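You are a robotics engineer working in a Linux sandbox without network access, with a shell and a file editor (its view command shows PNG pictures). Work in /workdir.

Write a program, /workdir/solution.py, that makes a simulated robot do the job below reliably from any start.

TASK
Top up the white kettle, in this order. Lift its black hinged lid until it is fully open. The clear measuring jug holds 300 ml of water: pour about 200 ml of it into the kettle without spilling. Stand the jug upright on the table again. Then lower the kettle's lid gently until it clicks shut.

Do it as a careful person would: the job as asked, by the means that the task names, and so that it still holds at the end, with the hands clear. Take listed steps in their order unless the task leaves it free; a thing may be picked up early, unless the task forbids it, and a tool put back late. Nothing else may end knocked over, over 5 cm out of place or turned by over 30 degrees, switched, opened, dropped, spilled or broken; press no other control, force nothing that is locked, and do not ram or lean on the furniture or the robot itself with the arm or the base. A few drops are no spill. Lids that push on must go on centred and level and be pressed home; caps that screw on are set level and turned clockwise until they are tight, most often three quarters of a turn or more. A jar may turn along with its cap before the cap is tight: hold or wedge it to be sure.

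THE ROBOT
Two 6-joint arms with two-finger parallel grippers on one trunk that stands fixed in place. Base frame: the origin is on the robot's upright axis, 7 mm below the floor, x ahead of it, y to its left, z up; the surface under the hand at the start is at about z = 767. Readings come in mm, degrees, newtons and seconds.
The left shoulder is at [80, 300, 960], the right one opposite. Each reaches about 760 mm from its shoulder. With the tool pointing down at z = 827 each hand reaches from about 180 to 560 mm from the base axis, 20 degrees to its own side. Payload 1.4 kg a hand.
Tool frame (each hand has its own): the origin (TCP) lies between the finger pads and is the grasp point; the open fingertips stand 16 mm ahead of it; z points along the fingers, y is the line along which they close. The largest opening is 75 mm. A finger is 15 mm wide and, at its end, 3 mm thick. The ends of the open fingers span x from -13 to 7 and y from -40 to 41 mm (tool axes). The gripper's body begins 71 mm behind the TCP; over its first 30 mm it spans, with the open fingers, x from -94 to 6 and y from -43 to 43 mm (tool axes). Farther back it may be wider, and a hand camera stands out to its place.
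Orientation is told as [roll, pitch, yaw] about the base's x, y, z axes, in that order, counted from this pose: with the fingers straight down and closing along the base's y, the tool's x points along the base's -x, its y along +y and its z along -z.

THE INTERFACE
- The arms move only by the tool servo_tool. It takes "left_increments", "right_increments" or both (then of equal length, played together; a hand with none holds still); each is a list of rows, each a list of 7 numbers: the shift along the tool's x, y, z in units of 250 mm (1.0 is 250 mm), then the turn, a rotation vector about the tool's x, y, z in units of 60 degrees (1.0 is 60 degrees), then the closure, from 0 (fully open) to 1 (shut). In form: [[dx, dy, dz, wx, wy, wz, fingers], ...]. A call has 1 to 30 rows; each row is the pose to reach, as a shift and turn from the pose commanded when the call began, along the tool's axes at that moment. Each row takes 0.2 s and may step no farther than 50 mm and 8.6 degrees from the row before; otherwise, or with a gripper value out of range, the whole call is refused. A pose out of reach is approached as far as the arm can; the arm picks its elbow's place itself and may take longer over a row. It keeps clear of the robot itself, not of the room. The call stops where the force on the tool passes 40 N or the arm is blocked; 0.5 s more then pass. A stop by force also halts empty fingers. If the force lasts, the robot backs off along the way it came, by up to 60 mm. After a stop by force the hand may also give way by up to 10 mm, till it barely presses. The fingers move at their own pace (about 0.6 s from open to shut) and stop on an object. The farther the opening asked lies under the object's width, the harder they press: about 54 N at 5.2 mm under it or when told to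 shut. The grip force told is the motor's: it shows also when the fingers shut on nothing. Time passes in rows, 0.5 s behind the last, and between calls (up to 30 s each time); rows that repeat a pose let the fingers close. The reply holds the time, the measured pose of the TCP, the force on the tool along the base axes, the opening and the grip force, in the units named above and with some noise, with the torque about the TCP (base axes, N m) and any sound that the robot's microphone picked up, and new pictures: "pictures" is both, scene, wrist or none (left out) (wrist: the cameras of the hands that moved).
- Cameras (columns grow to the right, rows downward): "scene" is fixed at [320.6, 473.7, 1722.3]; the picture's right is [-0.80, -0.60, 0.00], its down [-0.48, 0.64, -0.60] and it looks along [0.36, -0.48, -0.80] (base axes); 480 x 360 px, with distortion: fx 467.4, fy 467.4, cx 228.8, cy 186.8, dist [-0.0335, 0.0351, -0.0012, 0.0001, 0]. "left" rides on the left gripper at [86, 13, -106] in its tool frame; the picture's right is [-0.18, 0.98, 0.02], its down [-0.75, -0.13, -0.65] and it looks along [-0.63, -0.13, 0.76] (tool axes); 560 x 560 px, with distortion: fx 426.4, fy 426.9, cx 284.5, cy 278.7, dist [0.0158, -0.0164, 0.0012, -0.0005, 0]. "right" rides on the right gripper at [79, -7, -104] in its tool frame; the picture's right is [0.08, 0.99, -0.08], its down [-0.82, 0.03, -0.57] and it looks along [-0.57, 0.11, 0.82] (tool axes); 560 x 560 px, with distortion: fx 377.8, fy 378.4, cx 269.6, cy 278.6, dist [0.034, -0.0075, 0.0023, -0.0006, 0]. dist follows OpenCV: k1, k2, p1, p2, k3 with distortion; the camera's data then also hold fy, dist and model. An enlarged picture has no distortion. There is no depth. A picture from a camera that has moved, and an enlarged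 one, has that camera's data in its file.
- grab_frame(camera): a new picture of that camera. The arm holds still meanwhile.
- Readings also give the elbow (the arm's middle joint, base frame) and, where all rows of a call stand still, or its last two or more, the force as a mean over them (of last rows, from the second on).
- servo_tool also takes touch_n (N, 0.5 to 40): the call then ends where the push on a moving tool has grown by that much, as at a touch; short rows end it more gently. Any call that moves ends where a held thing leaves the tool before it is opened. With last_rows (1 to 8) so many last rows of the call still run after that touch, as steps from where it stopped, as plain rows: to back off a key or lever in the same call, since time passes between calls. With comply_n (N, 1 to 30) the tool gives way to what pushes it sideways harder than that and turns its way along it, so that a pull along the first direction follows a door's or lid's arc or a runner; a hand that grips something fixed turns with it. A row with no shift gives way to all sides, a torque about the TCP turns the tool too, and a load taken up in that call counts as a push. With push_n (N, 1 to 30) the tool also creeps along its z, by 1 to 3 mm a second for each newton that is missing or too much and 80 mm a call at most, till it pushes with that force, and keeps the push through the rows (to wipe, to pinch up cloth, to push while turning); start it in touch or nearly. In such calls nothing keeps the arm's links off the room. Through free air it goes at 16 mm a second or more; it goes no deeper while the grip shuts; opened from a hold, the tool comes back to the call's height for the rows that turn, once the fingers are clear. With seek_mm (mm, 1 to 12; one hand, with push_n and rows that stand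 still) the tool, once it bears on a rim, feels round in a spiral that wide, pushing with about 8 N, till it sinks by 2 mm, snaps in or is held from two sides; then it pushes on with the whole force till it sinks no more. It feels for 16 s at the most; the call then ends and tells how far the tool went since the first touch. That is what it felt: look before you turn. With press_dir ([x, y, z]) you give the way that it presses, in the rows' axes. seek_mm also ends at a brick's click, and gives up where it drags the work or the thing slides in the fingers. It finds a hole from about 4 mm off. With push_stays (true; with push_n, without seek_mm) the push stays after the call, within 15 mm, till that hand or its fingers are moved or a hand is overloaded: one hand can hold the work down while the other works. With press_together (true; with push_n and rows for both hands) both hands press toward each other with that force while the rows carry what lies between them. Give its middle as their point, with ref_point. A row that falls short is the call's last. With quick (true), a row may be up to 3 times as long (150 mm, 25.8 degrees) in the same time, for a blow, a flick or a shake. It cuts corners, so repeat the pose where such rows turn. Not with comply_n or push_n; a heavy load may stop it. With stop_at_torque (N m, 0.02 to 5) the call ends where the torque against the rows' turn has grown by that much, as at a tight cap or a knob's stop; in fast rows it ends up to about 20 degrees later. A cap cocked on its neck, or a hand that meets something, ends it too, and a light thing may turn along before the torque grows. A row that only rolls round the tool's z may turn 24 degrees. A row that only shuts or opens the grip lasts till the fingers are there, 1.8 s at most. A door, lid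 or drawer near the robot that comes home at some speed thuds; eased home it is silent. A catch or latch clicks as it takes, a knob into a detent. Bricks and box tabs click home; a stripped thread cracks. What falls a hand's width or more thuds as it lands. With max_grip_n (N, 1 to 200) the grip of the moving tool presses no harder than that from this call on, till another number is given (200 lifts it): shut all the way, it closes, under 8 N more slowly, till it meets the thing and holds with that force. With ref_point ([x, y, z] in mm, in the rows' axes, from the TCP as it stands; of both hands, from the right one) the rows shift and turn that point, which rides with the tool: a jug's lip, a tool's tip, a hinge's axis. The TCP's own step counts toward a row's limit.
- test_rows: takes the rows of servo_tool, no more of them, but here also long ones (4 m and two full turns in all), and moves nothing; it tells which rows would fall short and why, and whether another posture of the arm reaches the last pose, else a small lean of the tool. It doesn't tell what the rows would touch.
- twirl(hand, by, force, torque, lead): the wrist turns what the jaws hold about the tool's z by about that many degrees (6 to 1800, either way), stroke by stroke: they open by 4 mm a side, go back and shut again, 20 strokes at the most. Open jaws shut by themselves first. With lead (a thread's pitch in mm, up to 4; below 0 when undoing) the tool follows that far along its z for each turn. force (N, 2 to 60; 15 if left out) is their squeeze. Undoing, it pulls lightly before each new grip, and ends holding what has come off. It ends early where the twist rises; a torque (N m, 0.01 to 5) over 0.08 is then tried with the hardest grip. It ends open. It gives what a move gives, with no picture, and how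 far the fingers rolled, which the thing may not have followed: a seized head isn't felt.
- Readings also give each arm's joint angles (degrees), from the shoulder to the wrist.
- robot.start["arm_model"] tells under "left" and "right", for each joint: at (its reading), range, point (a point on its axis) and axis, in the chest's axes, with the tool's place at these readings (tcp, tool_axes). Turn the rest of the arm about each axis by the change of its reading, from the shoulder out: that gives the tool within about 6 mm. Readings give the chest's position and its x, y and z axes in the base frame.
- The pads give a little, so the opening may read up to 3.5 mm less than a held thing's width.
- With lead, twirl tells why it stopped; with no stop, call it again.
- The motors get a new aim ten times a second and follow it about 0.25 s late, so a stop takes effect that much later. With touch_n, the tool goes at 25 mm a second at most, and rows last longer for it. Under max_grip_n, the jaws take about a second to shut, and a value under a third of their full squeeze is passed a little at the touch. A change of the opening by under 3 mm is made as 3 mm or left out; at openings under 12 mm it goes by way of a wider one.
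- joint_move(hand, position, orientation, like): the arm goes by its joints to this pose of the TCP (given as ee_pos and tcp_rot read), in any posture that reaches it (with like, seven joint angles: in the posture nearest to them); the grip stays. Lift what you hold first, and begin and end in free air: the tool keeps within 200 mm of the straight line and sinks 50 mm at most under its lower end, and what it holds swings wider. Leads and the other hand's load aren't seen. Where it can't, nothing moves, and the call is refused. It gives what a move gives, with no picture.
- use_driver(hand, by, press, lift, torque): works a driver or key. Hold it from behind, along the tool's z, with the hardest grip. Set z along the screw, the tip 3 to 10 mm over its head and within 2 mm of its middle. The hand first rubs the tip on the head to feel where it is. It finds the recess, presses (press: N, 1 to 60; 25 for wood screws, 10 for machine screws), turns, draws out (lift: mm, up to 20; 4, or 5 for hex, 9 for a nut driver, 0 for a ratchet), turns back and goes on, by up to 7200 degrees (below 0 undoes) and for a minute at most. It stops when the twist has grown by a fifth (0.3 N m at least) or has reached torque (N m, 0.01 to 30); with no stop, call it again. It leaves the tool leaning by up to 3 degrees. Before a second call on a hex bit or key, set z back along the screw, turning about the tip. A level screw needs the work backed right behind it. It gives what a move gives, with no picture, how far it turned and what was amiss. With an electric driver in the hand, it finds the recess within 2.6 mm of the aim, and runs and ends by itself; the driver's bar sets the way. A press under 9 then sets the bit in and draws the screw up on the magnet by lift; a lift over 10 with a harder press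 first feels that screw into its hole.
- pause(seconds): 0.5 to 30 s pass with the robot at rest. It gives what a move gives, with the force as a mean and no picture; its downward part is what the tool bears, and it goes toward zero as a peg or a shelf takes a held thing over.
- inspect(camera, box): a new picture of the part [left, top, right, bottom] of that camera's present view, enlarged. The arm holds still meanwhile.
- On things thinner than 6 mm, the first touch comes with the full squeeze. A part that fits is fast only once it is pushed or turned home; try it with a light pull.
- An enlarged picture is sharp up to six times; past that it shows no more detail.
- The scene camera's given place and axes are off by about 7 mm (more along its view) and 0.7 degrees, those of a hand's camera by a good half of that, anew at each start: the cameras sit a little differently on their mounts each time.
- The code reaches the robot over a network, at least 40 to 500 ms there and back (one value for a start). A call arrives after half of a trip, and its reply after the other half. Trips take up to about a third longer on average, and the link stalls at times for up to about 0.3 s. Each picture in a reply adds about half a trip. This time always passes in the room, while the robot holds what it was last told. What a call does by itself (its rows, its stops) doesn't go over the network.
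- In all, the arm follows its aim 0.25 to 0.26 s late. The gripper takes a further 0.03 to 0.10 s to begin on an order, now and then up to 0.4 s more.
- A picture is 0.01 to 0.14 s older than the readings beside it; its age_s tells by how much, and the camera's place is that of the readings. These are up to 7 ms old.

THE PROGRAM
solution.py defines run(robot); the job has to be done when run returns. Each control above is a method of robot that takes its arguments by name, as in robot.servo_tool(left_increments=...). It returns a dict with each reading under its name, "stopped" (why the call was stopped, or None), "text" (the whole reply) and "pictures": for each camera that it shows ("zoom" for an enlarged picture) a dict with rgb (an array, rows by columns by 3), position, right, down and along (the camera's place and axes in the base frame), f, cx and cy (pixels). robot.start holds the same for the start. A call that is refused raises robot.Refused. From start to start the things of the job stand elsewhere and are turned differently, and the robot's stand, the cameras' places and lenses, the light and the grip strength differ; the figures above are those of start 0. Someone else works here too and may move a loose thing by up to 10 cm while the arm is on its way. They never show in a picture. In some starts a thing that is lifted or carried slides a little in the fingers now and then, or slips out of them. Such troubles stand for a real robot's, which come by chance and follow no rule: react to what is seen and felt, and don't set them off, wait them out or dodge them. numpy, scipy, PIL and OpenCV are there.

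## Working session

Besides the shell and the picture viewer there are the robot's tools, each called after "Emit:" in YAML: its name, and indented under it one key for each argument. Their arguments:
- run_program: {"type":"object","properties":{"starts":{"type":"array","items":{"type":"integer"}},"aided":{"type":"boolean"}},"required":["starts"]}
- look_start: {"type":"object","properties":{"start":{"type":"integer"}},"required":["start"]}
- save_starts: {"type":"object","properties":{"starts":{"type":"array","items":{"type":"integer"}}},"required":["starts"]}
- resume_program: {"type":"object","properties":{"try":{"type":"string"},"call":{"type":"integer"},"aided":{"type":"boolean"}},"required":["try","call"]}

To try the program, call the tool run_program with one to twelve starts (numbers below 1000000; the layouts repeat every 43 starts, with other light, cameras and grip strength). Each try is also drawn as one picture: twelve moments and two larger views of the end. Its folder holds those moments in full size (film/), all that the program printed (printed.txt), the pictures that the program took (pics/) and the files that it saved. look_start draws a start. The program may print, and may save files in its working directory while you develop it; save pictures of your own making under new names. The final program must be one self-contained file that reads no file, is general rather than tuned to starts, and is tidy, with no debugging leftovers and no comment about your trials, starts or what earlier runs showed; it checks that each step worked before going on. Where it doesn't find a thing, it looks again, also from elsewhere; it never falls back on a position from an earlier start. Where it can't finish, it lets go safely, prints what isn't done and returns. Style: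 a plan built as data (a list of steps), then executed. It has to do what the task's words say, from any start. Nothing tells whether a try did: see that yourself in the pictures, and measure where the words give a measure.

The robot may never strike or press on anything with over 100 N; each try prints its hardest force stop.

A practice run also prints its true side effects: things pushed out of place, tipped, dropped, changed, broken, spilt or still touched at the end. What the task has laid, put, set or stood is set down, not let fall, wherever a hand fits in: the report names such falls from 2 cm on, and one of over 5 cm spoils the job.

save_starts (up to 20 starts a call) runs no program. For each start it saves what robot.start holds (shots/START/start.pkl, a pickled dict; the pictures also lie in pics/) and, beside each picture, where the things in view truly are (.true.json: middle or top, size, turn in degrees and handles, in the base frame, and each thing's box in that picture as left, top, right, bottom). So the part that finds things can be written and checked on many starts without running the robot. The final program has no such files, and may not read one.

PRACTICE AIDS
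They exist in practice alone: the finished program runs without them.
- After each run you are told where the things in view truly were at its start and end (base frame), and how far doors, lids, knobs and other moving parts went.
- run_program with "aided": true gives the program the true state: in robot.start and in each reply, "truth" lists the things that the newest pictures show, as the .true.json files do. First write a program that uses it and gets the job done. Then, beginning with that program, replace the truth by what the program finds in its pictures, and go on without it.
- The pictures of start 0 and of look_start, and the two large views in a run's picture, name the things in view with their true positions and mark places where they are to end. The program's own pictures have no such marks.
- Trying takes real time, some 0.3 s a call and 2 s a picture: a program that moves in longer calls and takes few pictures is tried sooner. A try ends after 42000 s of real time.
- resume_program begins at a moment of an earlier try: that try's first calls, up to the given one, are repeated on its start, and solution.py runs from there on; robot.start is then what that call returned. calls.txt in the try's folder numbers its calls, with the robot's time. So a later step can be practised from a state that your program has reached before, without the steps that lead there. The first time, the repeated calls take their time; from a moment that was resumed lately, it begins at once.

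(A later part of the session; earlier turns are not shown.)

Emit:
run_program:
  starts: [573288,11447,205664,613593,508484,639649,273161,672891,565558,653546,971182,884948]

```text
start 573288: the program ran to its end; ended at 304 s after 141 calls; force stops 0; side effects: none; picture: runs/049_start573288/film.png
truly, at the start (base frame, mm): kettle lid middle [519.0, 106.0, 959.0], turned to -0.0 degrees (shut 0.0, open 82.0); measuring jug middle [444.0, -88.0, 833.0], turned -50.0 degrees; kettle middle [537.0, 84.0, 858.0], turned -51.0 degrees; spray bottle middle [591.0, -262.0, 895.0], turned -83.0 degrees; microfibre cloth middle [265.0, -443.0, 763.0], its own corners [[263.0, -206.0, 764.0], [38.0, -438.0, 765.0], [265.0, -668.0, 763.0], [490.0, -436.0, 763.0]], 100% lying open; spray bottle trigger middle [587.0, -226.0, 984.0], turned to -0.0 degrees (shut 0.0, open 20.0); sponge middle [574.0, -538.0, 777.0]; kettle switch middle [476.0, 5.0, 782.0], turned to -0.0 degrees (shut 0.0, open 14.0)
truly, at the end (base frame, mm): kettle lid middle [521.0, 105.0, 959.0], turned to -0.0 degrees (shut 0.0, open 82.0); measuring jug middle [401.0, -89.0, 833.0], turned -31.0 degrees; kettle middle [537.0, 83.0, 858.0], turned -52.0 degrees; tea table top top [310.0, -540.0, 760.0], turned -44.0 degrees; spray bottle trigger middle [587.0, -226.0, 984.0], turned to -0.0 degrees (shut 0.0, open 20.0); microfibre cloth middle [265.0, -443.0, 763.0], its own corners [[263.0, -206.0, 764.0], [38.0, -438.0, 765.0], [265.0, -668.0, 763.0], [490.0, -436.0, 763.0]], 100% lying open
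truly, parts that move: kettle lid turns from 0 (shut) to 82 (open) degrees: -0 at the start, -0 to 82 on the way, -0 at the end; spray bottle trigger turns from 0 (shut) to 20 (open) degrees: -0 at the start, -0 to -0 on the way, -0 at the end; kettle switch turns from 0 (shut) to 14 (open) degrees: -0 at the start, -0 to -0 on the way, 0 at the end
Poured 204 of 287 ml; the jug stands and the lid is shut.

start 11447: the program ran to its end; ended at 358 s after 183 calls; force stops 0; side effects: none; picture: runs/049_start11447/film.png
truly, at the start (base frame, mm): kettle lid middle [588.0, 167.0, 960.0], turned to -0.0 degrees (shut 0.0, open 82.0); measuring jug middle [722.0, -94.0, 834.0], turned -99.0 degrees; kettle middle [571.0, 189.0, 860.0], turned 130.0 degrees; kettle switch middle [630.0, 269.0, 784.0], turned to -0.0 degrees (shut 0.0, open 14.0); microfibre cloth middle [624.0, -468.0, 765.0], its own corners [[448.0, -309.0, 765.0], [466.0, -632.0, 767.0], [789.0, -621.0, 765.0], [771.0, -298.0, 765.0]], 100% lying open
truly, at the end (base frame, mm): kettle lid middle [582.0, 170.0, 960.0], turned to -0.0 degrees (shut 0.0, open 82.0); measuring jug middle [601.0, 5.0, 834.0], turned -54.0 degrees; kettle middle [566.0, 193.0, 860.0], turned 127.0 degrees
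truly, parts that move: kettle lid turns from 0 (shut) to 82 (open) degrees: -0 at the start, -0 to 82 on the way, -0 at the end; kettle switch turns from 0 (shut) to 14 (open) degrees: -0 at the start, -0 to -0 on the way, 0 at the end; spray bottle trigger turns from 0 (shut) to 20 (open) degrees: -0 at the start, -0 to -0 on the way, -0 at the end
Poured 214 of 284 ml; the jug stands and the lid is shut.

start 205664: the program ran to its end; ended at 380 s after 192 calls; force stops 0; side effects: none; picture: runs/049_start205664/film.png
truly, at the start (base frame, mm): kettle lid middle [467.0, 240.0, 964.0], turned to -0.0 degrees (shut 0.0, open 82.0); measuring jug middle [743.0, -111.0, 838.0], turned 102.0 degrees; kettle middle [493.0, 231.0, 863.0], turned -18.0 degrees; tea table top top [708.0, -525.0, 765.0], turned -1.0 degrees; microfibre cloth middle [609.0, -485.0, 768.0], its own corners [[446.0, -314.0, 769.0], [440.0, -637.0, 770.0], [763.0, -649.0, 768.0], [769.0, -326.0, 768.0]], 100% lying open; kettle switch middle [486.0, 132.0, 787.0], turned to -0.0 degrees (shut 0.0, open 14.0)
truly, at the end (base frame, mm): kettle lid middle [474.0, 238.0, 964.0], turned to -0.0 degrees (shut 0.0, open 82.0); measuring jug middle [602.0, 7.0, 838.0], turned -147.0 degrees; kettle middle [500.0, 229.0, 863.0], turned -18.0 degrees; tea table top top [708.0, -525.0, 765.0], turned -1.0 degrees
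truly, parts that move: kettle lid turns from 0 (shut) to 82 (open) degrees: -0 at the start, -0 to 82 on the way, -0 at the end; kettle switch turns from 0 (shut) to 14 (open) degrees: -0 at the start, -0 to -0 on the way, 0 at the end; spray bottle trigger turns from 0 (shut) to 20 (open) degrees: -0 at the start, -0 to -0 on the way, -0 at the end
pour, and stand the jug: the right arm stopped: stopped in row 13 (right hand): the held thing left the tool; the commanded pose is now the measured one
pour, and stand the jug: the right arm stopped: stopped in row 13 (right hand): the held thing left the tool; the commanded pose is now the measured one
Poured 213 of 279 ml; the jug stands and the lid is shut.

start 613593: the program ran to its end; ended at 389 s after 171 calls; force stops 0; side effects: none; picture: runs/049_start613593/film.png
truly, at the start (base frame, mm): kettle lid middle [538.0, 192.0, 955.0], turned to -0.0 degrees (shut 0.0, open 82.0); measuring jug middle [538.0, -176.0, 829.0], turned 179.0 degrees; kettle middle [530.0, 166.0, 854.0], turned -107.0 degrees; tea table top top [691.0, -516.0, 756.0], turned -2.0 degrees; kettle switch middle [430.0, 170.0, 778.0], turned to -0.0 degrees (shut 0.0, open 14.0); microfibre cloth middle [593.0, -474.0, 759.0], its own corners [[433.0, -300.0, 760.0], [421.0, -623.0, 761.0], [744.0, -641.0, 759.0], [755.0, -318.0, 759.0]], 100% lying open
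truly, at the end (base frame, mm): kettle lid middle [539.0, 190.0, 955.0], turned to -0.0 degrees (shut 0.0, open 82.0); measuring jug middle [444.0, -64.0, 829.0], turned -39.0 degrees; kettle middle [530.0, 164.0, 854.0], turned -108.0 degrees; tea table top top [691.0, -516.0, 756.0], turned -2.0 degrees
truly, parts that move: kettle lid turns from 0 (shut) to 82 (open) degrees: -0 at the start, -0 to 82 on the way, -0 at the end; kettle switch turns from 0 (shut) to 14 (open) degrees: -0 at the start, -0 to -0 on the way, 0 at the end; spray bottle trigger turns from 0 (shut) to 20 (open) degrees: -0 at the start, -0 to -0 on the way, -0 at the end
lift the lid: the check doesn't hold yet
Poured 208 of 288 ml; the jug stands and the lid is shut.

start 508484: the program ran to its end; ended at 370 s after 189 calls; force stops 0; side effects: none; picture: runs/049_start508484/film.png
truly, at the start (base frame, mm): kettle lid middle [588.0, 167.0, 960.0], turned to -0.0 degrees (shut 0.0, open 82.0); measuring jug middle [722.0, -94.0, 834.0], turned -99.0 degrees; kettle middle [571.0, 189.0, 860.0], turned 130.0 degrees; kettle switch middle [630.0, 269.0, 784.0], turned to -0.0 degrees (shut 0.0, open 14.0); microfibre cloth middle [624.0, -468.0, 765.0], its own corners [[448.0, -309.0, 765.0], [466.0, -632.0, 767.0], [789.0, -621.0, 765.0], [771.0, -298.0, 765.0]], 100% lying open
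truly, at the end (base frame, mm): kettle lid middle [591.0, 174.0, 960.0], turned to -0.0 degrees (shut 0.0, open 82.0); measuring jug middle [580.0, -1.0, 834.0], turned -97.0 degrees; kettle middle [573.0, 196.0, 860.0], turned 130.0 degrees
truly, parts that move: kettle lid turns from 0 (shut) to 82 (open) degrees: -0 at the start, -0 to 82 on the way, -0 at the end; kettle switch turns from 0 (shut) to 14 (open) degrees: -0 at the start, -0 to -0 on the way, 0 at the end; spray bottle trigger turns from 0 (shut) to 20 (open) degrees: -0 at the start, -0 to -0 on the way, -0 at the end
pour, and stand the jug: the check doesn't hold yet
Poured 209 of 309 ml; the jug stands and the lid is shut.

start 639649: the program ran to its end; ended at 353 s after 187 calls; force stops 0; side effects: none; picture: runs/049_start639649/film.png
truly, at the start (base frame, mm): kettle lid middle [618.0, 84.0, 953.0], turned to -0.0 degrees (shut 0.0, open 82.0); measuring jug middle [607.0, -145.0, 827.0], turned 124.0 degrees; kettle middle [592.0, 94.0, 852.0], turned 160.0 degrees; tea table top top [743.0, -545.0, 755.0], turned 0.0 degrees; kettle switch middle [603.0, 193.0, 777.0], turned to -0.0 degrees (shut 0.0, open 14.0); microfibre cloth middle [644.0, -506.0, 757.0], its own corners [[479.0, -336.0, 758.0], [476.0, -659.0, 760.0], [799.0, -669.0, 758.0], [802.0, -345.0, 758.0]], 100% lying open
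truly, at the end (base frame, mm): kettle lid middle [621.0, 87.0, 953.0], turned to -0.0 degrees (shut 0.0, open 82.0); measuring jug middle [488.0, -43.0, 827.0], turned -134.0 degrees; kettle middle [596.0, 99.0, 852.0], turned 156.0 degrees; tea table top top [743.0, -545.0, 755.0], turned 0.0 degrees
truly, parts that move: kettle lid turns from 0 (shut) to 82 (open) degrees: -0 at the start, -0 to 82 on the way, -0 at the end; kettle switch turns from 0 (shut) to 14 (open) degrees: -0 at the start, -0 to -0 on the way, 0 at the end; spray bottle trigger turns from 0 (shut) to 20 (open) degrees: -0 at the start, -0 to -0 on the way, -0 at the end
Poured 215 of 291 ml; the jug stands and the lid is shut.

start 273161: the program ran to its end; ended at 479 s after 334 calls; force stops 0; side effects: jug tipped; spilled 295 ml or g; jug was dropped, not set down; something was spilt; picture: runs/049_start273161/film.png
truly, at the start (base frame, mm): kettle lid middle [451.0, 45.0, 959.0], turned to -0.0 degrees (shut 0.0, open 82.0); measuring jug middle [616.0, -165.0, 833.0], turned 94.0 degrees; kettle middle [478.0, 53.0, 859.0], turned 17.0 degrees; tea table top top [745.0, -564.0, 761.0], turned -1.0 degrees; kettle switch middle [529.0, -32.0, 783.0], turned to -0.0 degrees (shut 0.0, open 14.0); kettle base middle [702.0, 224.0, 772.0], turned -107.0 degrees; microfibre cloth middle [646.0, -522.0, 764.0], its own corners [[486.0, -349.0, 764.0], [475.0, -672.0, 766.0], [798.0, -689.0, 764.0], [808.0, -365.0, 764.0]], 100% lying open; spray bottle middle [814.0, -198.0, 894.0], turned -109.0 degrees
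truly, at the end (base frame, mm): kettle lid middle [501.0, 60.0, 1017.0], turned to 82.0 degrees (shut 0.0, open 82.0); measuring jug middle [459.0, -181.0, 809.0], turned 97.0 degrees; kettle middle [480.0, 53.0, 859.0], turned 18.0 degrees; tea table top top [745.0, -564.0, 761.0], turned -1.0 degrees
truly, parts that move: kettle lid turns from 0 (shut) to 82 (open) degrees: -0 at the start, -0 to 82 on the way, 82 at the end; kettle switch turns from 0 (shut) to 14 (open) degrees: -0 at the start, -0 to -0 on the way, 0 at the end; spray bottle trigger turns from 0 (shut) to 20 (open) degrees: -0 at the start, -0 to -0 on the way, -0 at the end
pour, and stand the jug: the right arm stopped: stopped in row 10 (right hand): the held thing left the tool; the commanded pose is now the measured one
pour, and stand the jug: the jug is nowhere to be seen
pour, and stand the jug: the jug is nowhere to be seen
pour, and stand the jug: the jug is nowhere to be seen
pour, and stand the jug: the jug is nowhere to be seen
pour, and stand the jug: the jug is nowhere to be seen
Not done: pour, and stand the jug; lower the lid; click the lid shut; leave the kettle turned as it was; take the hands clear

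start 672891: the program ran to its end; ended at 220 s after 115 calls; force stops 0; side effects: none; picture: runs/049_start672891/film.png
truly, at the start (base frame, mm): kettle lid middle [542.0, 67.0, 965.0], turned to -0.0 degrees (shut 0.0, open 82.0); measuring jug middle [568.0, -162.0, 839.0], turned 124.0 degrees; kettle middle [570.0, 66.0, 865.0], turned -3.0 degrees; tea table top top [669.0, -572.0, 767.0], turned -7.0 degrees; microfibre cloth middle [575.0, -521.0, 770.0], its own corners [[432.0, -333.0, 770.0], [391.0, -654.0, 772.0], [710.0, -702.0, 770.0], [751.0, -381.0, 770.0]], 100% lying open; kettle switch middle [590.0, -32.0, 789.0], turned to -0.0 degrees (shut 0.0, open 14.0)
truly, at the end (base frame, mm): kettle lid middle [547.0, 66.0, 965.0], turned to -0.0 degrees (shut 0.0, open 82.0); measuring jug middle [575.0, -163.0, 839.0], turned 125.0 degrees; kettle middle [575.0, 64.0, 865.0], turned -2.0 degrees; tea table top top [669.0, -572.0, 767.0], turned -7.0 degrees
truly, parts that move: kettle lid turns from 0 (shut) to 82 (open) degrees: -0 at the start, -0 to 82 on the way, -0 at the end; kettle switch turns from 0 (shut) to 14 (open) degrees: -0 at the start, -0 to -0 on the way, 0 at the end; spray bottle trigger turns from 0 (shut) to 20 (open) degrees: -0 at the start, -0 to -0 on the way, -0 at the end
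Poured 185 of 293 ml; the jug stands and the lid is shut.

start 565558: the program ran to its end; ended at 288 s after 139 calls; force stops 0; side effects: none; picture: runs/049_start565558/film.png
truly, at the start (base frame, mm): kettle lid middle [513.0, 107.0, 958.0], turned to -0.0 degrees (shut 0.0, open 82.0); measuring jug middle [537.0, -182.0, 832.0], turned 38.0 degrees; kettle middle [529.0, 130.0, 858.0], turned 56.0 degrees; kettle switch middle [622.0, 96.0, 782.0], turned to -0.0 degrees (shut 0.0, open 14.0); kettle base middle [753.0, 201.0, 771.0], turned -59.0 degrees
truly, at the end (base frame, mm): kettle lid middle [516.0, 107.0, 958.0], turned to -0.0 degrees (shut 0.0, open 82.0); measuring jug middle [537.0, -201.0, 832.0], turned -61.0 degrees; kettle middle [531.0, 130.0, 858.0], turned 57.0 degrees; tea table top top [863.0, -594.0, 760.0], turned 6.0 degrees
truly, parts that move: kettle lid turns from 0 (shut) to 82 (open) degrees: -0 at the start, -0 to 82 on the way, -0 at the end; kettle switch turns from 0 (shut) to 14 (open) degrees: -0 at the start, -0 to -0 on the way, 0 at the end; spray bottle trigger turns from 0 (shut) to 20 (open) degrees: -0 at the start, -0 to -0 on the way, -0 at the end
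Poured 220 of 285 ml; the jug stands and the lid is shut.

start 653546: the program ran to its end; ended at 294 s after 148 calls; force stops 0; side effects: spilled 24 ml or g; something was spilt; picture: runs/049_start653546/film.png
truly, at the start (base frame, mm): kettle lid middle [560.0, 90.0, 964.0], turned to -0.0 degrees (shut 0.0, open 82.0); measuring jug middle [544.0, -213.0, 838.0], turned 6.0 degrees; kettle middle [586.0, 78.0, 863.0], turned -24.0 degrees; microfibre cloth middle [236.0, -416.0, 768.0], its own corners [[259.0, -181.0, 769.0], [10.0, -388.0, 770.0], [212.0, -640.0, 768.0], [461.0, -433.0, 768.0]], 100% lying open; sponge middle [557.0, -573.0, 781.0]; spray bottle middle [734.0, -356.0, 909.0], turned -99.0 degrees; kettle switch middle [568.0, -20.0, 787.0], turned to -0.0 degrees (shut 0.0, open 14.0); spray bottle trigger middle [740.0, -318.0, 1005.0], turned to -0.0 degrees (shut 0.0, open 20.0)
truly, at the end (base frame, mm): kettle lid middle [560.0, 92.0, 964.0], turned to -0.0 degrees (shut 0.0, open 82.0); measuring jug middle [541.0, -97.0, 838.0], turned 111.0 degrees; kettle middle [585.0, 79.0, 863.0], turned -28.0 degrees; tea table top top [270.0, -518.0, 765.0], turned -50.0 degrees; microfibre cloth middle [236.0, -416.0, 768.0], its own corners [[259.0, -181.0, 769.0], [10.0, -388.0, 770.0], [212.0, -640.0, 768.0], [461.0, -433.0, 768.0]], 100% lying open
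truly, parts that move: kettle lid turns from 0 (shut) to 82 (open) degrees: -0 at the start, -0 to 82 on the way, -0 at the end; kettle switch turns from 0 (shut) to 14 (open) degrees: -0 at the start, -0 to -0 on the way, 0 at the end; spray bottle trigger turns from 0 (shut) to 20 (open) degrees: -0 at the start, -0 to -0 on the way, -0 at the end
pour, and stand the jug: the right arm stopped: stopped in row 7 (right hand): the held thing left the tool; the commanded pose is now the measured one
Poured 187 of 277 ml; the jug stands and the lid is shut.

start 971182: the program ran to its end; ended at 244 s after 125 calls; force stops 0; side effects: none; picture: runs/049_start971182/film.png
truly, at the start (base frame, mm): kettle lid middle [542.0, 67.0, 965.0], turned to -0.0 degrees (shut 0.0, open 82.0); measuring jug middle [568.0, -162.0, 839.0], turned 124.0 degrees; kettle middle [570.0, 66.0, 865.0], turned -3.0 degrees; tea table top top [669.0, -572.0, 767.0], turned -7.0 degrees; microfibre cloth middle [575.0, -521.0, 770.0], its own corners [[432.0, -333.0, 770.0], [391.0, -654.0, 772.0], [710.0, -702.0, 770.0], [751.0, -381.0, 770.0]], 100% lying open; kettle switch middle [590.0, -32.0, 789.0], turned to -0.0 degrees (shut 0.0, open 14.0)
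truly, at the end (base frame, mm): kettle lid middle [547.0, 66.0, 965.0], turned to -0.0 degrees (shut 0.0, open 82.0); measuring jug middle [574.0, -162.0, 839.0], turned 125.0 degrees; kettle middle [575.0, 64.0, 865.0], turned -2.0 degrees; tea table top top [669.0, -572.0, 767.0], turned -7.0 degrees
truly, parts that move: kettle lid turns from 0 (shut) to 82 (open) degrees: -0 at the start, -0 to 82 on the way, -0 at the end; kettle switch turns from 0 (shut) to 14 (open) degrees: -0 at the start, -0 to -0 on the way, 0 at the end; spray bottle trigger turns from 0 (shut) to 20 (open) degrees: -0 at the start, -0 to -0 on the way, -0 at the end
pour, and stand the jug: the check doesn't hold yet
Poured 205 of 285 ml; the jug stands and the lid is shut.

start 884948: the program ran to its end; ended at 283 s after 146 calls; force stops 0; side effects: none; picture: runs/049_start884948/film.png
truly, at the start (base frame, mm): kettle lid middle [516.0, 92.0, 959.0], turned to -0.0 degrees (shut 0.0, open 82.0); measuring jug middle [597.0, -263.0, 833.0], turned 63.0 degrees; kettle middle [513.0, 120.0, 858.0], turned 97.0 degrees; tea table top top [619.0, -614.0, 760.0], turned -6.0 degrees; kettle switch middle [606.0, 156.0, 782.0], turned to -0.0 degrees (shut 0.0, open 14.0); microfibre cloth middle [524.0, -565.0, 763.0], its own corners [[378.0, -379.0, 764.0], [342.0, -701.0, 765.0], [662.0, -743.0, 763.0], [698.0, -422.0, 763.0]], 100% lying open; kettle base middle [741.0, 186.0, 772.0], turned -37.0 degrees; spray bottle middle [829.0, -197.0, 904.0], turned -141.0 degrees
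truly, at the end (base frame, mm): kettle lid middle [518.0, 98.0, 959.0], turned to -0.0 degrees (shut 0.0, open 82.0); measuring jug middle [619.0, -283.0, 833.0], turned -18.0 degrees; kettle middle [515.0, 125.0, 858.0], turned 99.0 degrees; tea table top top [619.0, -614.0, 760.0], turned -6.0 degrees
truly, parts that move: kettle lid turns from 0 (shut) to 82 (open) degrees: -0 at the start, -0 to 81.8 on the way, -0 at the end; kettle switch turns from 0 (shut) to 14 (open) degrees: -0 at the start, -0 to -0 on the way, 0 at the end; spray bottle trigger turns from 0 (shut) to 20 (open) degrees: -0 at the start, -0 to -0 on the way, -0 at the end
Poured 202 of 284 ml; the jug stands and the lid is shut.
```

```bash
cd /workdir && ls && ls -d */ | head -50 && ls -d runs/049* 2>/dev/null || find . -maxdepth 2 -name '049*'
```

```text
dev
pics
runs
shots
solution.py
start0
dev/
pics/
runs/
shots/
start0/
runs/049_start11447
runs/049_start205664
runs/049_start273161
runs/049_start508484
runs/049_start565558
runs/049_start573288
runs/049_start613593
runs/049_start639649
runs/049_start653546
runs/049_start672891
runs/049_start884948
runs/049_start971182
```

```bash
cd /workdir/dev && wc -l src/* && cat build.sh && cat pic.py && cat t19.py
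```

```text
   23 src/00_head.py
   74 src/10_geometry.py
   75 src/20_kinematics.py
   88 src/30_things.py
  160 src/35_outlines.py
  132 src/40_vision.py
  124 src/50_belief.py
  170 src/55_eyes.py
   95 src/60_room.py
  169 src/62_ways.py
  111 src/70_arm.py
  394 src/80_job.py
   50 src/90_plan.py
 1665 total
# build.sh [final | trialfile]
cd /workdir/dev; python - "$1" <<'P'
import glob,sys
s='\n\n\n'.join(open(f).read().strip('\n') for f in sorted(glob.glob('src/*.py')))+'\n'
if sys.argv[1]!='final':s+=open('tail.py').read()+(open(sys.argv[1]).read() if sys.argv[1] else '')
compile(s,'s','exec');open('/workdir/solution.py','w').write(s)
P
from load import *
d=glob.glob('/workdir/runs/'+sys.argv[1])[-1];L=load(d);cols,w=int(sys.argv[2]),int(sys.argv[3]);ims=[];F=[]
try:
    f=open(d+'/fits.pkl','rb')
    while 1:F.append(pickle.load(f))
except Exception:pass
for n in sys.argv[4:]:
    for p in L[abs(int(n))][2]['pictures'].values():
        V=View(p);im=V.rgb;k=w/max(im.shape);im=cv2.resize(im,None,fx=k,fy=k,interpolation=cv2.INTER_AREA if k<1 else cv2.INTER_CUBIC);o=np.zeros((w,w,3),'u1');o[:im.shape[0],:im.shape[1]]=im;cv2.putText(o,n,(3,14),0,.5,(255,255,0));ims.append(o)
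        for m,name,ok,out,faint in F:
            if m==int(n):
                P=V.pixels(out[:,:2])
                for a,b in (P[V.holds(P.mean(1))]+.5)*k-.5:cv2.line(o,tuple(((a*.7+b*.3)*8).astype(int)),tuple(((a*.3+b*.7)*8).astype(int)),(0,255,0) if ok else (255,0,0),1,cv2.LINE_AA,3)
sheet(ims,cols)
from load import *
import re
rows=[]
for d in sorted(sum([glob.glob('/workdir/runs/'+g) for g in sys.argv[1:]],[])):
    try:T=open(d+'/log.txt').read().split('\n')
    except:continue
    I=[i for i,l in enumerate(T) if 'WAY the jug' in l and '[[(' in l]+[len(T)]
    for a,b in zip(I,I[1:]):
        p=eval(re.search(r'\[\[(\(.*?\))',T[a])[1]);H=[];g=None;end=''
        for l in T[a:b]:
            if 'see jug' in l and 'tilt' in l and ' ok ' in l:H.append(np.array(l[l.index('-> [')+4:l.index('] tilt')].split(),float))
            m=re.search(r'gap ([\d.]+)',l)
            if m and .5<float(m[1])<16 and g is None:g=float(m[1])
            if '!!' in l:end=l[l.index('!!')+3:][:12]+('SLIP' if 'left the tool' in l else l[-25:]);break
            if '<< stand_jug' in l:end='pour';break
        H=np.array(H)
        rows.append((abs(p[0]),p[1],np.sign(p[0])*p[2],d[14:],g,*((H[min(1,len(H)-1),3:],(H[:,3:]-H[min(1,len(H)-1),3:])[abs(H[:,3]-H[min(1,len(H)-1),3]).argmax()]) if len(H) else ('','')),end))
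for r in sorted(rows,key=lambda r:r[:4]):print(*r)
```

```bash
cd /workdir/dev && cat src/00_head.py src/10_geometry.py src/20_kinematics.py src/30_things.py src/60_room.py src/62_ways.py
```

```text
"""Top up the kettle: lift its lid, pour 200 ml from the jug, put the jug back, shut the lid.

Lengths are in mm. Angles are in degrees, except joint angles, which are in radians.
A pose is a 4 x 4 matrix; most functions also take stacks of them.
"""
from collections import namedtuple
from heapq import heappop, heappush

import cv2
import numpy as np
from numpy.linalg import inv, norm
from scipy.spatial.transform import Rotation

FILLED_ML = 300
POURED_ML = 200
ABOUT_ML = 28
SHORT_ML = 18  # a pour that falls so far short is topped up
TABLE_ABOUT = 762
PINCH_GAP = 40


class Setback(Exception):
    """A step didn't work out."""
# ---------------------------------------------------------------- geometry

UP = np.array([0., 0., 1.])


def turn(vector):
    """Rotation matrix of a rotation vector."""
    vector = np.asarray(vector, float)
    matrices = Rotation.from_rotvec(vector.reshape(-1, 3), degrees=True).as_matrix()
    return matrices.reshape(vector.shape + (3,))


def turn_vector(matrix):
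    return Rotation.from_matrix(matrix.reshape(-1, 3, 3)).as_rotvec(degrees=True).reshape(matrix.shape[:-1])


def pose(rotation=np.eye(3), place=(0, 0, 0)):
    rotation, place = np.asarray(rotation, float), np.asarray(place, float)
    result = np.zeros(np.broadcast_shapes(rotation.shape[:-2], place.shape[:-1]) + (4, 4))
    result[..., :3, :3], result[..., :3, 3], result[..., 3, 3] = rotation, place, 1
    return result


def shift(x=0, y=0, z=0):
    return pose(place=np.stack(np.broadcast_arrays(x, y, z), -1))


def about(axis, angle):
    return pose(turn(np.asarray(angle, float)[..., None] * np.eye(3)["xyz".index(axis)]))


def nudge(six):
    """Pose made of a shift and a rotation vector."""
    return pose(turn(six[..., 3:]), six[..., :3])


def six_of(frame):
    return np.concatenate([frame[..., :3, 3], turn_vector(frame[..., :3, :3])], -1)


def apply(frame, points):
    points = np.asarray(points, float)
    place = frame[..., :3, 3] if points.ndim == 1 else frame[..., None, :3, 3]
    return points @ np.swapaxes(frame[..., :3, :3], -1, -2) + place


def unit(vector):
    return vector / (norm(vector, axis=-1, keepdims=True) + 1e-12)


def wrap(angle):
    return (angle + 180) % 360 - 180


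def bearing(vector):
    return np.degrees(np.arctan2(vector[..., 1], vector[..., 0]))


def tilt_of(frame):
    return np.degrees(np.arccos(np.clip(frame[..., 2, 2], -1, 1)))


def between(start, end, mm, degrees):
    """Poses on the straight way from start (left out) to end, no farther apart than given."""
    spin = turn_vector(end[:3, :3] @ start[:3, :3].T)
    way = end[:3, 3] - start[:3, 3]
    count = int(max(norm(way) / mm, norm(spin) / degrees)) + 1
    part = np.arange(1, count + 1)[:, None] / count
    return pose(turn(spin * part) @ start[:3, :3], start[:3, 3] + way * part)


def grid(*axes):
    """Every combination of the given values, as one flat array for each axis."""
    return [values.ravel() for values in np.meshgrid(*axes, indexing="ij")]
# ---------------------------------------------------------------- the arms' geometry

SIDE = {"left": 1, "right": -1}
OTHER = {"left": "right", "right": "left"}
SHOULDER = {hand: np.array([60., 300 * side, 960]) for hand, side in SIDE.items()}
LOWEST = np.radians([-140, -88, 2, -88, -88, -118])
HIGHEST = np.radians([140, 118, 175, 88, 88, 118])
FULL_GAP = 75
FORWARD = pose([[0, 0, 1], [0, 1, 0], [-1, 0, 0]])  # fingers along x, closing along y, camera below

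# Balls (x, y, z, radius) in the tool frame that cover the gripper and its camera.
GRIPPER_BALLS = np.array([(x, y, -77, 19) for x in (-78, -44, -10) for y in (-42, 0, 42)]
                         + [(-44, 0, -108, 33), (-44, 0, -138, 33), (10, 0, -120, 12), (45, 0, -120, 12),
                            (88, 0, -118, 24)], float)
# The same for one finger, with y counted outward from its pad.
FINGER_BALLS = np.array([(-1, 2, 8, 7), (-14, 3, -5, 7), (0, 5, -18, 7), (-30, 5, -20, 7), (-3, 10, -45, 11),
                         (-28, 10, -45, 11), (-55, 8, -45, 10), (-85, 6, -56, 9)], float)
TOUCHING_BALLS = 10  # so many of an arm's balls, from the first on, may touch what it works on


def chain(hand, joints):
    """Tool pose, the joints' middles from the shoulder outward, and the axis of the fifth joint."""
    q = [np.asarray(joints, float)[..., i, None] for i in range(6)]
    out = np.cos(q[0]) * [1, 0, 0] + np.sin(q[0]) * [0, 1, 0]

    def leaning(angle):
        return np.sin(angle) * out + np.cos(angle) * UP

    shoulder = SHOULDER[hand] + 20 * out
    elbow = shoulder + 264 * leaning(q[1])
    wrist = elbow + 245 * leaning(q[1] + q[2]) + 60 * leaning(q[1] + q[2] - np.pi / 2)
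    bend = q[1] + q[2] + q[3]
    knuckle = wrist + 74 * leaning(bend)
    z = np.cos(q[4]) * leaning(bend) + np.sin(q[4]) * np.cross(UP, out)
    axis = leaning(bend + np.pi / 2)
    x = np.cos(q[5]) * axis + np.sin(q[5]) * np.cross(z, axis)
    tool = pose(np.stack([x, np.cross(z, x), z], -1), knuckle + 166.3 * z + 44 * x)
    return tool, (shoulder, elbow, wrist, knuckle), axis


def forward(hand, joints):
    return chain(hand, joints)[0]


def inverse(hand, tool):
    """Joint angles for a tool pose, and the degrees left to the nearest limit (below 0: out of reach)."""
    x, z = tool[..., :3, 0], tool[..., :3, 2]
    knuckle = tool[..., :3, 3] - 166.3 * z - 44 * x - SHOULDER[hand]
    q1 = np.arctan2(knuckle[..., 1], knuckle[..., 0])
    c, s = np.cos(q1), np.sin(q1)
    bend = (np.arctan2(z[..., 0] * c + z[..., 1] * s, z[..., 2]) + 0.5) % (2 * np.pi) - 0.5
    q5 = np.arcsin(np.clip(z[..., 1] * c - z[..., 0] * s, -1, 1))
    axis = np.stack([np.cos(bend) * c, np.cos(bend) * s, -np.sin(bend)], -1)
    q6 = np.arctan2((np.cross(z, axis) * x).sum(-1), (axis * x).sum(-1))
    out = np.hypot(knuckle[..., 0], knuckle[..., 1]) - 20 - 74 * np.sin(bend)
    high = knuckle[..., 2] - 74 * np.cos(bend)
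    forearm = np.hypot(245, 60)
    cosine = (out ** 2 + high ** 2 - 264 ** 2 - forearm ** 2) / (2 * 264 * forearm)
    fold = np.arccos(np.clip(cosine, -1, 1))
    q2 = np.arctan2(out, high) - np.arctan2(forearm * np.sin(fold), 264 + forearm * np.cos(fold))
    q3 = fold + np.arctan2(60, 245)
    joints = np.stack([q1, q2, q3, bend - q2 - q3, q5, q6], -1)
    spare = np.minimum(joints - LOWEST, HIGHEST - joints).min(-1)
    return joints, np.degrees(np.minimum(spare, np.where(cosine < 1, fold / 2, 1 - cosine)))


def arm_balls(hand, joints, gap):
    """Middles and radii of balls that cover an arm, from its fingertips on."""
    tool, (shoulder, elbow, wrist, knuckle), axis = chain(hand, joints)
    finger = FINGER_BALLS + [0, gap / 2, 0, 0]
    local = np.vstack([np.stack([finger, finger * [1, -1, 1, 1]], 1).reshape(-1, 4), GRIPPER_BALLS])
    links = [knuckle, knuckle - 55 * axis, wrist - 30 * axis, (shoulder + elbow) / 2]
    links += [wrist + (elbow - wrist) * part for part in (0, 0.2, 0.45, 0.7, 1)]
    middles = np.concatenate([apply(tool, local[:, :3]), np.stack(links, -2)], -2)
    return middles, np.r_[local[:, 3], [40] * len(links)]
# ---------------------------------------------------------------- the kettle and the jug
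# Each has its frame on the table under its axis, with x toward its handle.

LID_OPEN = 82
KNOB = np.array([-13., 0, 219])
LIP = np.array([-71., 0, 144])
JUG_FLOOR = 4.2
OUTFLOW_RADIUS = 65.4  # a little short of the lip, for the water stands that much higher while it runs
OVERTILT = 2.8  # makes up for the water that has no time to run out in a brief pour

JUG_BALLS = np.array([(r * np.cos(a), r * np.sin(a), z, 8) for a in np.radians(np.arange(0, 360, 30))
                      for r, z in ((45, 8), (47, 50), (49, 95), (52, 138))]
                     + [(-66, 0, 140, 5), (-53, 0, 117, 6), (86, 0, 125, 14), (90, 0, 85, 14), (89, 0, 40, 14)])


def lid_pose(angle):
    return shift(61, 0, 198) @ about("y", angle) @ shift(-61, 0, -198)


def jug_inside(z):
    return 48.4 + 0.0615 * z


def volume_at(level):
    """Millilitres in the upright jug, as its scale tells them."""
    return np.pi * (jug_inside(level) ** 3 - jug_inside(JUG_FLOOR) ** 3) / (3 * 0.0615) / 1000


def level_of(volume):
    levels = np.arange(JUG_FLOOR, LIP[2])
    return np.interp(volume, volume_at(levels), levels)


def kept_at(tilt):
    """Millilitres that stay in the jug when it is tipped toward its spout."""
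    z = np.arange(JUG_FLOOR + 0.5, LIP[2])
    surface = (LIP[2] - z) / np.tan(np.radians(np.asarray(tilt)[..., None])) - OUTFLOW_RADIUS
    wet = np.arccos(np.clip(-surface / jug_inside(z), -1, 1))
    return (jug_inside(z) ** 2 * (wet - np.sin(2 * wet) / 2)).sum(-1) / 1000


def tilt_keeping(volume):
    tilts = np.arange(88, 30, -0.5)
    return np.interp(volume, kept_at(tilts), tilts)


def from_rod(points, start, end, radius):
    start, way = np.array(start), np.subtract(end, start)
    part = np.clip((points - start) @ way / (way @ way + 1e-9), 0, 1)
    return norm(points - start - part[..., None] * way, axis=-1) - radius


def from_drum(points, radius, bottom, top):
    side = np.hypot(points[..., 0], points[..., 1]) - radius
    end = np.maximum(bottom - points[..., 2], points[..., 2] - top)
    return np.hypot(np.maximum(side, 0), np.maximum(end, 0)) + np.minimum(np.maximum(side, end), 0)


def from_kettle(points, lid):
    """Distance of points in its frame from the kettle."""
    on_lid = apply(inv(lid_pose(lid)), points)
    return np.minimum.reduce([
        from_drum(points, np.clip(81.5 - 0.11 * points[..., 2], 60, 80), 0, 195),
        from_rod(points, (-56, 0, 160), (-70, 0, 189), 8),
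        from_rod(points, (60, 0, 177), (115, 0, 178), 12),
        from_rod(points, (120, 0, 172), (128, 0, 50), 12),
        from_rod(points, (124, 0, 46), (75, 0, 33), 12),
        from_rod(points, (40, -69, 18), (58, -100, 18), 20),
        np.maximum(from_drum(on_lid, 60, 189, 202), -43 - on_lid[..., 0]),
        norm(on_lid - KNOB, axis=-1) - 12])


def from_jug(points):
    """Distance of points in its frame from the jug."""
    return np.minimum.reduce([
        from_drum(points, 60, 0, 145),
        from_rod(points, (-64, 0, 138), (88, 0, 127), 10),
        from_rod(points, (92, 0, 122), (90, 0, 36), 12)])


def from_trunk(points):
    """Distance of points from the robot's mast, its shoulders and the plate that these stand on."""
    points = np.concatenate([points[..., :1], abs(points[..., 1:])], -1)
    return np.minimum.reduce([
        from_rod(points, (0, 0, 0), (0, 0, 1800), 60),
        from_rod(points, (73, 300, 0), (73, 300, 960), 55),
        from_rod(points, (50, 0, 823), (50, 375, 823), 45),
        from_rod(points, (128, 0, 823), (128, 375, 823), 45)])
# ---------------------------------------------------------------- keeping clear


class Room(namedtuple("Room", "kettle lid jug hold arms known")):
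    """What the arms must keep clear of. Hold is the jug's pose in the tool frame while it is carried, else None."""

    @classmethod
    def of(cls, belief):
        hold = inv(belief.frame(belief.holder)) @ belief.frame("jug") if belief.holder else None
        arms = {hand: chain(hand, belief.true_joints(hand)) for hand in SIDE}
        return cls(belief.frame("kettle"), belief["lid"], belief.stand("jug"), hold, arms, len(belief.found) == 2)

    def from_unknown(self, points):
        """How far points are from where other things may stand: behind and beside the kettle and the jug."""
        flat, kettle, jug = points[..., :2], self.kettle[:2, 3], self.jug[:2, 3]
        left, right = (SHOULDER[hand][:2] for hand in SIDE)
        lanes = [(left, right, 420), (left, kettle, 290), (right, kettle, 290),
                 (left, jug, 165), (right, jug, 165), (kettle, jug, 165)] if self.known else []
        above = points[..., 2] - self.kettle[2, 3] - 280
        return np.maximum.reduce([above] + [-from_rod(flat, *lane) for lane in lanes])

    def from_other_arm(self, hand, points):
        tool, (_, *links), _ = self.arms[OTHER[hand]]
        links += [apply(tool, (-20, 0, -40)), apply(tool, (70, 0, -118))]
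        return np.minimum.reduce([from_rod(points, start, end, 65) for start, end in zip(links, links[1:])])

    def clearance(self, hand, joints, gap, touched=None):
        """The least distance of an arm and its load from anything, but for its fingers from the thing touched."""
        middles, radii = arm_balls(hand, joints, gap)
        from_table = middles[..., 2] - self.kettle[2, 3] - radii
        if self.hold is not None:
            load = apply(forward(hand, joints) @ self.hold, JUG_BALLS[:, :3])
            middles, radii = np.concatenate([middles, load], -2), np.r_[radii, JUG_BALLS[:, 3]]
            if touched != "table":
                from_table = middles[..., 2] - self.kettle[2, 3] - radii
        apart = {"kettle": from_kettle(apply(inv(self.kettle), middles), self.lid), "trunk": from_trunk(middles),
                 "arm": self.from_other_arm(hand, middles), "unknown": self.from_unknown(middles)}
        if self.hold is None:
            apart["jug"] = from_jug(apply(inv(self.jug), middles))
        if touched in apart:
            apart[touched][..., :TOUCHING_BALLS] = np.inf
            apart[touched][..., :2 * len(FINGER_BALLS) + len(GRIPPER_BALLS)] += 12  # the hand is guided by sight here
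        return np.minimum((np.minimum.reduce(list(apart.values())) - radii).min(-1), from_table.min(-1))

    def strain(self, hand, tools, gap, touched=None):
        """How tight each of some paths (rows of tool poses) is: 0 if roomy, infinite if it can't be done."""
        joints, spare = inverse(hand, tools)
        spare, clear = spare.min(-1), np.zeros(len(tools))
        fit = spare > 1
        if fit.any():
            room = self._replace(hold=self.hold[fit]) if np.ndim(self.hold) > 2 else self
            clear[fit] = room.clearance(hand, joints[fit], gap, touched).min(-1)
        return np.where(clear > 3, (np.maximum(16 - spare, 0) / 6) ** 2 + (np.maximum(22 - clear, 0) / 9) ** 2, np.inf)

    def route(self, hand, start, end, gap):
        """Joint angles to pass through on a free way, with a carried jug tipped too little to spill."""
        def free(joints, roomy):
            tools = forward(hand, joints)
            wanted = np.minimum((least + 0.15 * norm(tools[:, None, :3, 3] - ends[:, :3, 3], axis=-1)).min(1), roomy)
            upright = self.hold is None or tilt_of(tools @ self.hold) < max(tilt_of(ends @ self.hold).max() + 4, 30)
            return upright & (self.clearance(hand, joints, gap) >= wanted)

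        least = np.minimum(self.clearance(hand, np.array([start, end]), gap) - 3, 30)
        ends = forward(hand, np.array([start, end]))
        if self.hold is not None:
            straight, spare = inverse(hand, between(*ends @ self.hold, 15, 5) @ inv(self.hold))
            if spare.min() > 3 and free(straight, 25).all():
                return straight
        random = np.random.default_rng(0)
        for count, roomy in ((120, 30), (250, 20), (300, 10)):
            aside = random.normal([-30, 0, 50, 0, 0, 0], [70, 70, 60, 8, 8, 18], (3000, 6))
            aside *= random.uniform(0.2, 2.6, (3000, 1))
            tools = forward(hand, start + random.random((3000, 1)) * (end - start))
            stops, spare = inverse(hand, pose(turn(aside[:, 3:]) @ tools[:, :3, :3], tools[:, :3, 3] + aside[:, :3]))
            stops = np.vstack([start, end, stops[(spare > 6) & free(stops, roomy)][:count]])
            way = shortest_way(stops, lambda joints: free(joints, roomy))
            if way is not None:
                return way
        raise Setback(f"the {hand} arm finds no free way")


def shortest_way(stops, free):
    """The stops on the shortest free way from the first stop (left out) to the second, if there is one."""
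    lengths = norm(stops[:, None] - stops, axis=-1) + 0.1 * (1 - np.eye(len(stops)))
    queue, reached = [(0, 0, [0, 0])], set()
    while queue:
        _, length, way = heappop(queue)
        if way[-1] in reached or not free(np.linspace(*stops[way[-2:]], 24)).all():
            continue
        if way[-1] == 1:
            return stops[way[2:]]
        reached.add(way[-1])
        for stop, so_far in enumerate(length + lengths[way[-1]]):
            heappush(queue, (so_far + lengths[stop, 1], so_far, way + [stop]))
    return None
# ---------------------------------------------------------------- ways to work the lid and the jug

Way = namedtuple("Way", "cost hand choice")
SHIFTING_COST = 2.5
TWISTING_COST = 2.5


def best_way(ways, what):
    way = min(ways, key=lambda way: way.cost, default=Way(np.inf, None, None))
    if np.isinf(way.cost):
        raise Setback(f"no arm reaches {what}")
    return way


def cheapest(hand, costs, *choices):
    return Way(costs.min(), hand, [choice[costs.argmin()] for choice in choices])


def fork(heading, side, tip, slope, gap):
    """Tool pose in the kettle's frame with one finger above the other, and the lower one's tip at a point."""
    return (pose(place=tip) @ about("y", slope) @ about("z", heading) @ FORWARD @ about("z", 90 * side)
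            @ shift(-1, side * gap / 2, -16))


def fork_in_spout(heading, side):
    """Tool poses with which the lower finger dips into the spout, and pries the lid up over the spout's lip."""
    x, z, slope = np.transpose([(-51, 202, 45), (-48, 192, 45), (-46, 180, 45), (-34, 180, 45),
                                (-34, 180, 35), (-34, 183, 25), (-34, 186, 15), (-34, 189, 5)])
    return fork(heading, side, np.c_[x, 0 * x, z], slope, FULL_GAP)


def fork_on_lid(heading, side, last_slope, angles, gap):
    """Tool poses with the lower finger under the lid's front edge."""
    slope = np.interp(angles, [0, LID_OPEN], [0, 1]) * (last_slope - 15) + 15
    return fork(heading, side, apply(lid_pose(angles), (-25, 0, 191)), slope, gap)


def fork_over_lid(heading, side, slope):
    """Tool poses and gaps with which the upper finger hooks the open lid and draws it onto the lower one."""
    angles = np.linspace(LID_OPEN, 58, 7)
    gaps = np.linspace(26 / np.cos(np.radians(LID_OPEN - slope)), 32, 7)
    return fork(heading, side, apply(lid_pose(angles), (-36, 0, 208)), slope, -gaps), gaps


def fork_ways(room):
    swing, side, last_slope = grid(np.arange(-60, 16, 5), [1, -1], [15, 25, 35, 45])
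    heading, column = swing * side, np.s_[:, None]
    lever = fork(heading[column], side[column], [(-70, 0, 222), (-34, 0, 184), (-34, 0, 195)], [45, 45, 5], FULL_GAP)
    arc = fork_on_lid(heading[column], side[column], last_slope[column], [0, 45, 90, 85], 60)
    paths = np.concatenate([lever, shift(z=[0, 0, 0, 20]) @ arc], 1)
    awkward = ((swing + 18) / 26) ** 2 + ((45 - last_slope) / 20) ** 2
    for hand in SIDE:
        strain = room._replace(lid=0).strain(hand, room.kettle @ paths, FULL_GAP, "kettle")
        yield cheapest(hand, strain + awkward, heading, side, last_slope)


def on_knob(heading, slope):
    """Tool pose in the lid's frame that takes the knob from two sides."""
    return shift(*KNOB) @ about("z", heading) @ about("y", slope) @ FORWARD @ shift(4, 0, -4)


def knob_ways(room, twist):
    heading, slope = grid(np.arange(0, 360, 10), [25, 30, 37, 45, 55, 70])
    grips = about("z", [0, twist / 2, twist]) @ on_knob(heading, slope)[:, None]
    paths = room.kettle @ np.concatenate([grips, shift(z=35) @ grips], 1)
    for hand in SIDE:
        yield cheapest(hand, room.strain(hand, paths, 55, "kettle") + (70 - slope) / 40, heading, slope)


def pinch(around, lean, flip):
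    """Tool pose in the jug's frame with one finger inside its wall and one outside.

    A finger is a flat wedge; it dips in until it is 50 mm wide at the rim.
    """
    back, front = np.tan(np.radians([lean, lean - 44.4]))
    depth = np.clip(50 / (back - front), 18, 48)
    return (about("z", around) @ shift(57, 0, 145) @ about("y", 3) @ shift(0, flip * depth * (back + front) / 2, -depth)
            @ about("x", lean * flip) @ about("z", 90 * flip) @ about("y", 180) @ shift(-7, 0, -28))


AROUND, LEAN, FLIP = grid(np.r_[-145:-39:15, 40:146:15], [-15, 0, 15, 30, 45, 58, 65, 70, 75], [1, -1])
PINCHES = pinch(AROUND, LEAN, FLIP)
PINCH_COSTS = ((LEAN - 22) / 30) ** 4 + (abs(AROUND) > 135)
# In a shallow pinch, or one near the spout, the tipped jug would swing.
POURING_COSTS = np.where((abs(AROUND) < 135) & (LEAN < 60), 5 * (abs(LEAN - 22) > 30), np.inf)


def tipped(heading, tilt):
    """Pose in the kettle's frame of the jug as it pours toward a heading."""
    tilt = np.asarray(tilt, float)
    aim = -18 - 14 * np.sin(np.radians(heading)) ** 2  # from the side, the jug must pass before the open lid
    back, high = np.interp(tilt, [35, 50], [60, 10]), np.interp(tilt, [35, 50, 75], [240, 242, 224])
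    return shift(aim) @ about("z", heading + 180) @ shift(back, 0, high) @ about("y", -tilt) @ shift(*-LIP)


def pouring_costs(room, hand, grips):
    """For each grip on the jug: the strain of its best pour, and that pour's heading."""
    headings = np.arange(-100, 101, 10)
    which, heading = grid(np.arange(len(grips)), headings)
    paths = room.kettle @ tipped(heading[:, None], [35, 50, 64, 78]) @ grips[which, None]
    costs = room._replace(lid=LID_OPEN, hold=inv(grips[which, None])).strain(hand, paths, 4) + (heading / 120) ** 4
    costs = costs.reshape(len(grips), -1)
    return costs.min(1), headings[costs.argmin(1)]


def picking_costs(room, hand, jugs, wanted):
    """For each pose of the jug (rows), the cost of taking it with each of the wanted pinches (columns)."""
    costs = np.full((len(jugs), len(PINCHES)), np.inf)
    for row, jug in zip(costs, jugs):
        paths = shift(z=[0, 42]) @ jug @ PINCHES[wanted, None]
        row[wanted] = room._replace(jug=jug).strain(hand, paths, PINCH_GAP, "jug") + PINCH_COSTS[wanted]
    return costs


def serving_costs(room):
    """For each hand, the cost of pouring with each pinch."""
    return {hand: pouring_costs(room, hand, PINCHES)[0] + POURING_COSTS for hand in SIDE}


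def serving_ways(room, pours):
    for hand, pour in pours.items():
        yield cheapest(hand, picking_costs(room, hand, [room.jug], np.isfinite(pour))[0] + pour, PINCHES)


def shifting_ways(room, pours, places):
    """Ways to stand the jug anew: where it can be taken for pouring, or else nearer to such a pose."""
    place, yaw = grid(np.arange(len(places)), np.arange(-180, 180, 20))
    jugs = pose(room.jug[:3, :3], places[place]) @ about("z", yaw)
    clear = from_kettle(apply(inv(room.kettle) @ jugs, JUG_BALLS[:, :3]), room.lid).min(1)
    free = clear > min(35, clear[(place == 0) & (yaw == 0)][0] - 3)
    jugs, yaw = jugs[free], yaw[free]
    serve = np.min([(picking_costs(room, hand, jugs, pour < 6) + pour).min(1) for hand, pour in pours.items()], 0)
    apart = norm(jugs[:, None, :3, 3] - jugs[:, :3, 3], axis=-1) / 60 + abs(wrap(yaw[:, None] - yaw)) / 90
    ahead = (serve + apart + SHIFTING_COST * (apart > 0)).min(1) + norm(jugs[:, :3, 3] - room.jug[:3, 3], axis=1) / 200
    for hand in SIDE:
        take = picking_costs(room, hand, [room.jug], np.isfinite(PINCH_COSTS))[0]
        costs = take + picking_costs(room, hand, jugs, np.isfinite(take)) + (ahead + abs(yaw) / 200)[:, None]
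        jug, grip = np.unravel_index(costs.argmin(), costs.shape)
        yield Way(costs.min() + SHIFTING_COST, hand, (PINCHES[grip], jugs[jug]))


def standing_ways(room, hand, goal, places):
    """Poses, near to a goal, in which the carried jug can be stood."""
    place, yaw = grid(np.arange(len(places)), np.arange(-60, 61, 10))
    jugs = pose(goal[:3, :3], places[place]) @ about("z", yaw)
    strain = room.strain(hand, shift(z=[0, 42]) @ jugs[:, None] @ inv(room.hold), PINCH_GAP, "table")
    yield cheapest(hand, strain / 2 + norm(places[place] - goal[:3, 3], axis=1) / 12 + abs(yaw) / 10, jugs)


def twisting_ways(room):
    """Ways to turn the kettle by its knob, or to leave it, so that its lid and its mouth are within reach."""
    for twist in (0, 20, -20, 40, -40, 60, -60, 80, -80, 100, -100):
        turned = room._replace(kettle=room.kettle @ about("z", twist))
        cost = min(way.cost for way in fork_ways(turned)) + min(pour.min() for pour in serving_costs(turned).values())
        if not twist:
            yield Way(cost, None, None)
            if cost < TWISTING_COST + 1:
                return
        for way in knob_ways(room, twist):
            yield Way(cost + TWISTING_COST + abs(twist) / 50 + way.cost / 2, way.hand, (*way.choice, twist))


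def viewing_ways(room, hand, mount, middle, distance, joints):
    """Tool poses, near to some joint angles, from which the hand's camera sees a point above its fingers."""
    heading, slope, roll = grid(np.arange(0, 360, 15), [20, 35, 50], np.arange(0, 360, 20))
    tools = (pose(place=middle) @ about("z", heading) @ about("y", slope) @ FORWARD @ about("z", roll)
             @ shift(z=-distance) @ about("x", -13) @ inv(mount))
    costs = 3 * room.strain(hand, tools[:, None] @ shift(z=[0, 25]), FULL_GAP)
    yield cheapest(hand, costs + norm(inverse(hand, tools)[0] - joints, axis=1), tools)
```

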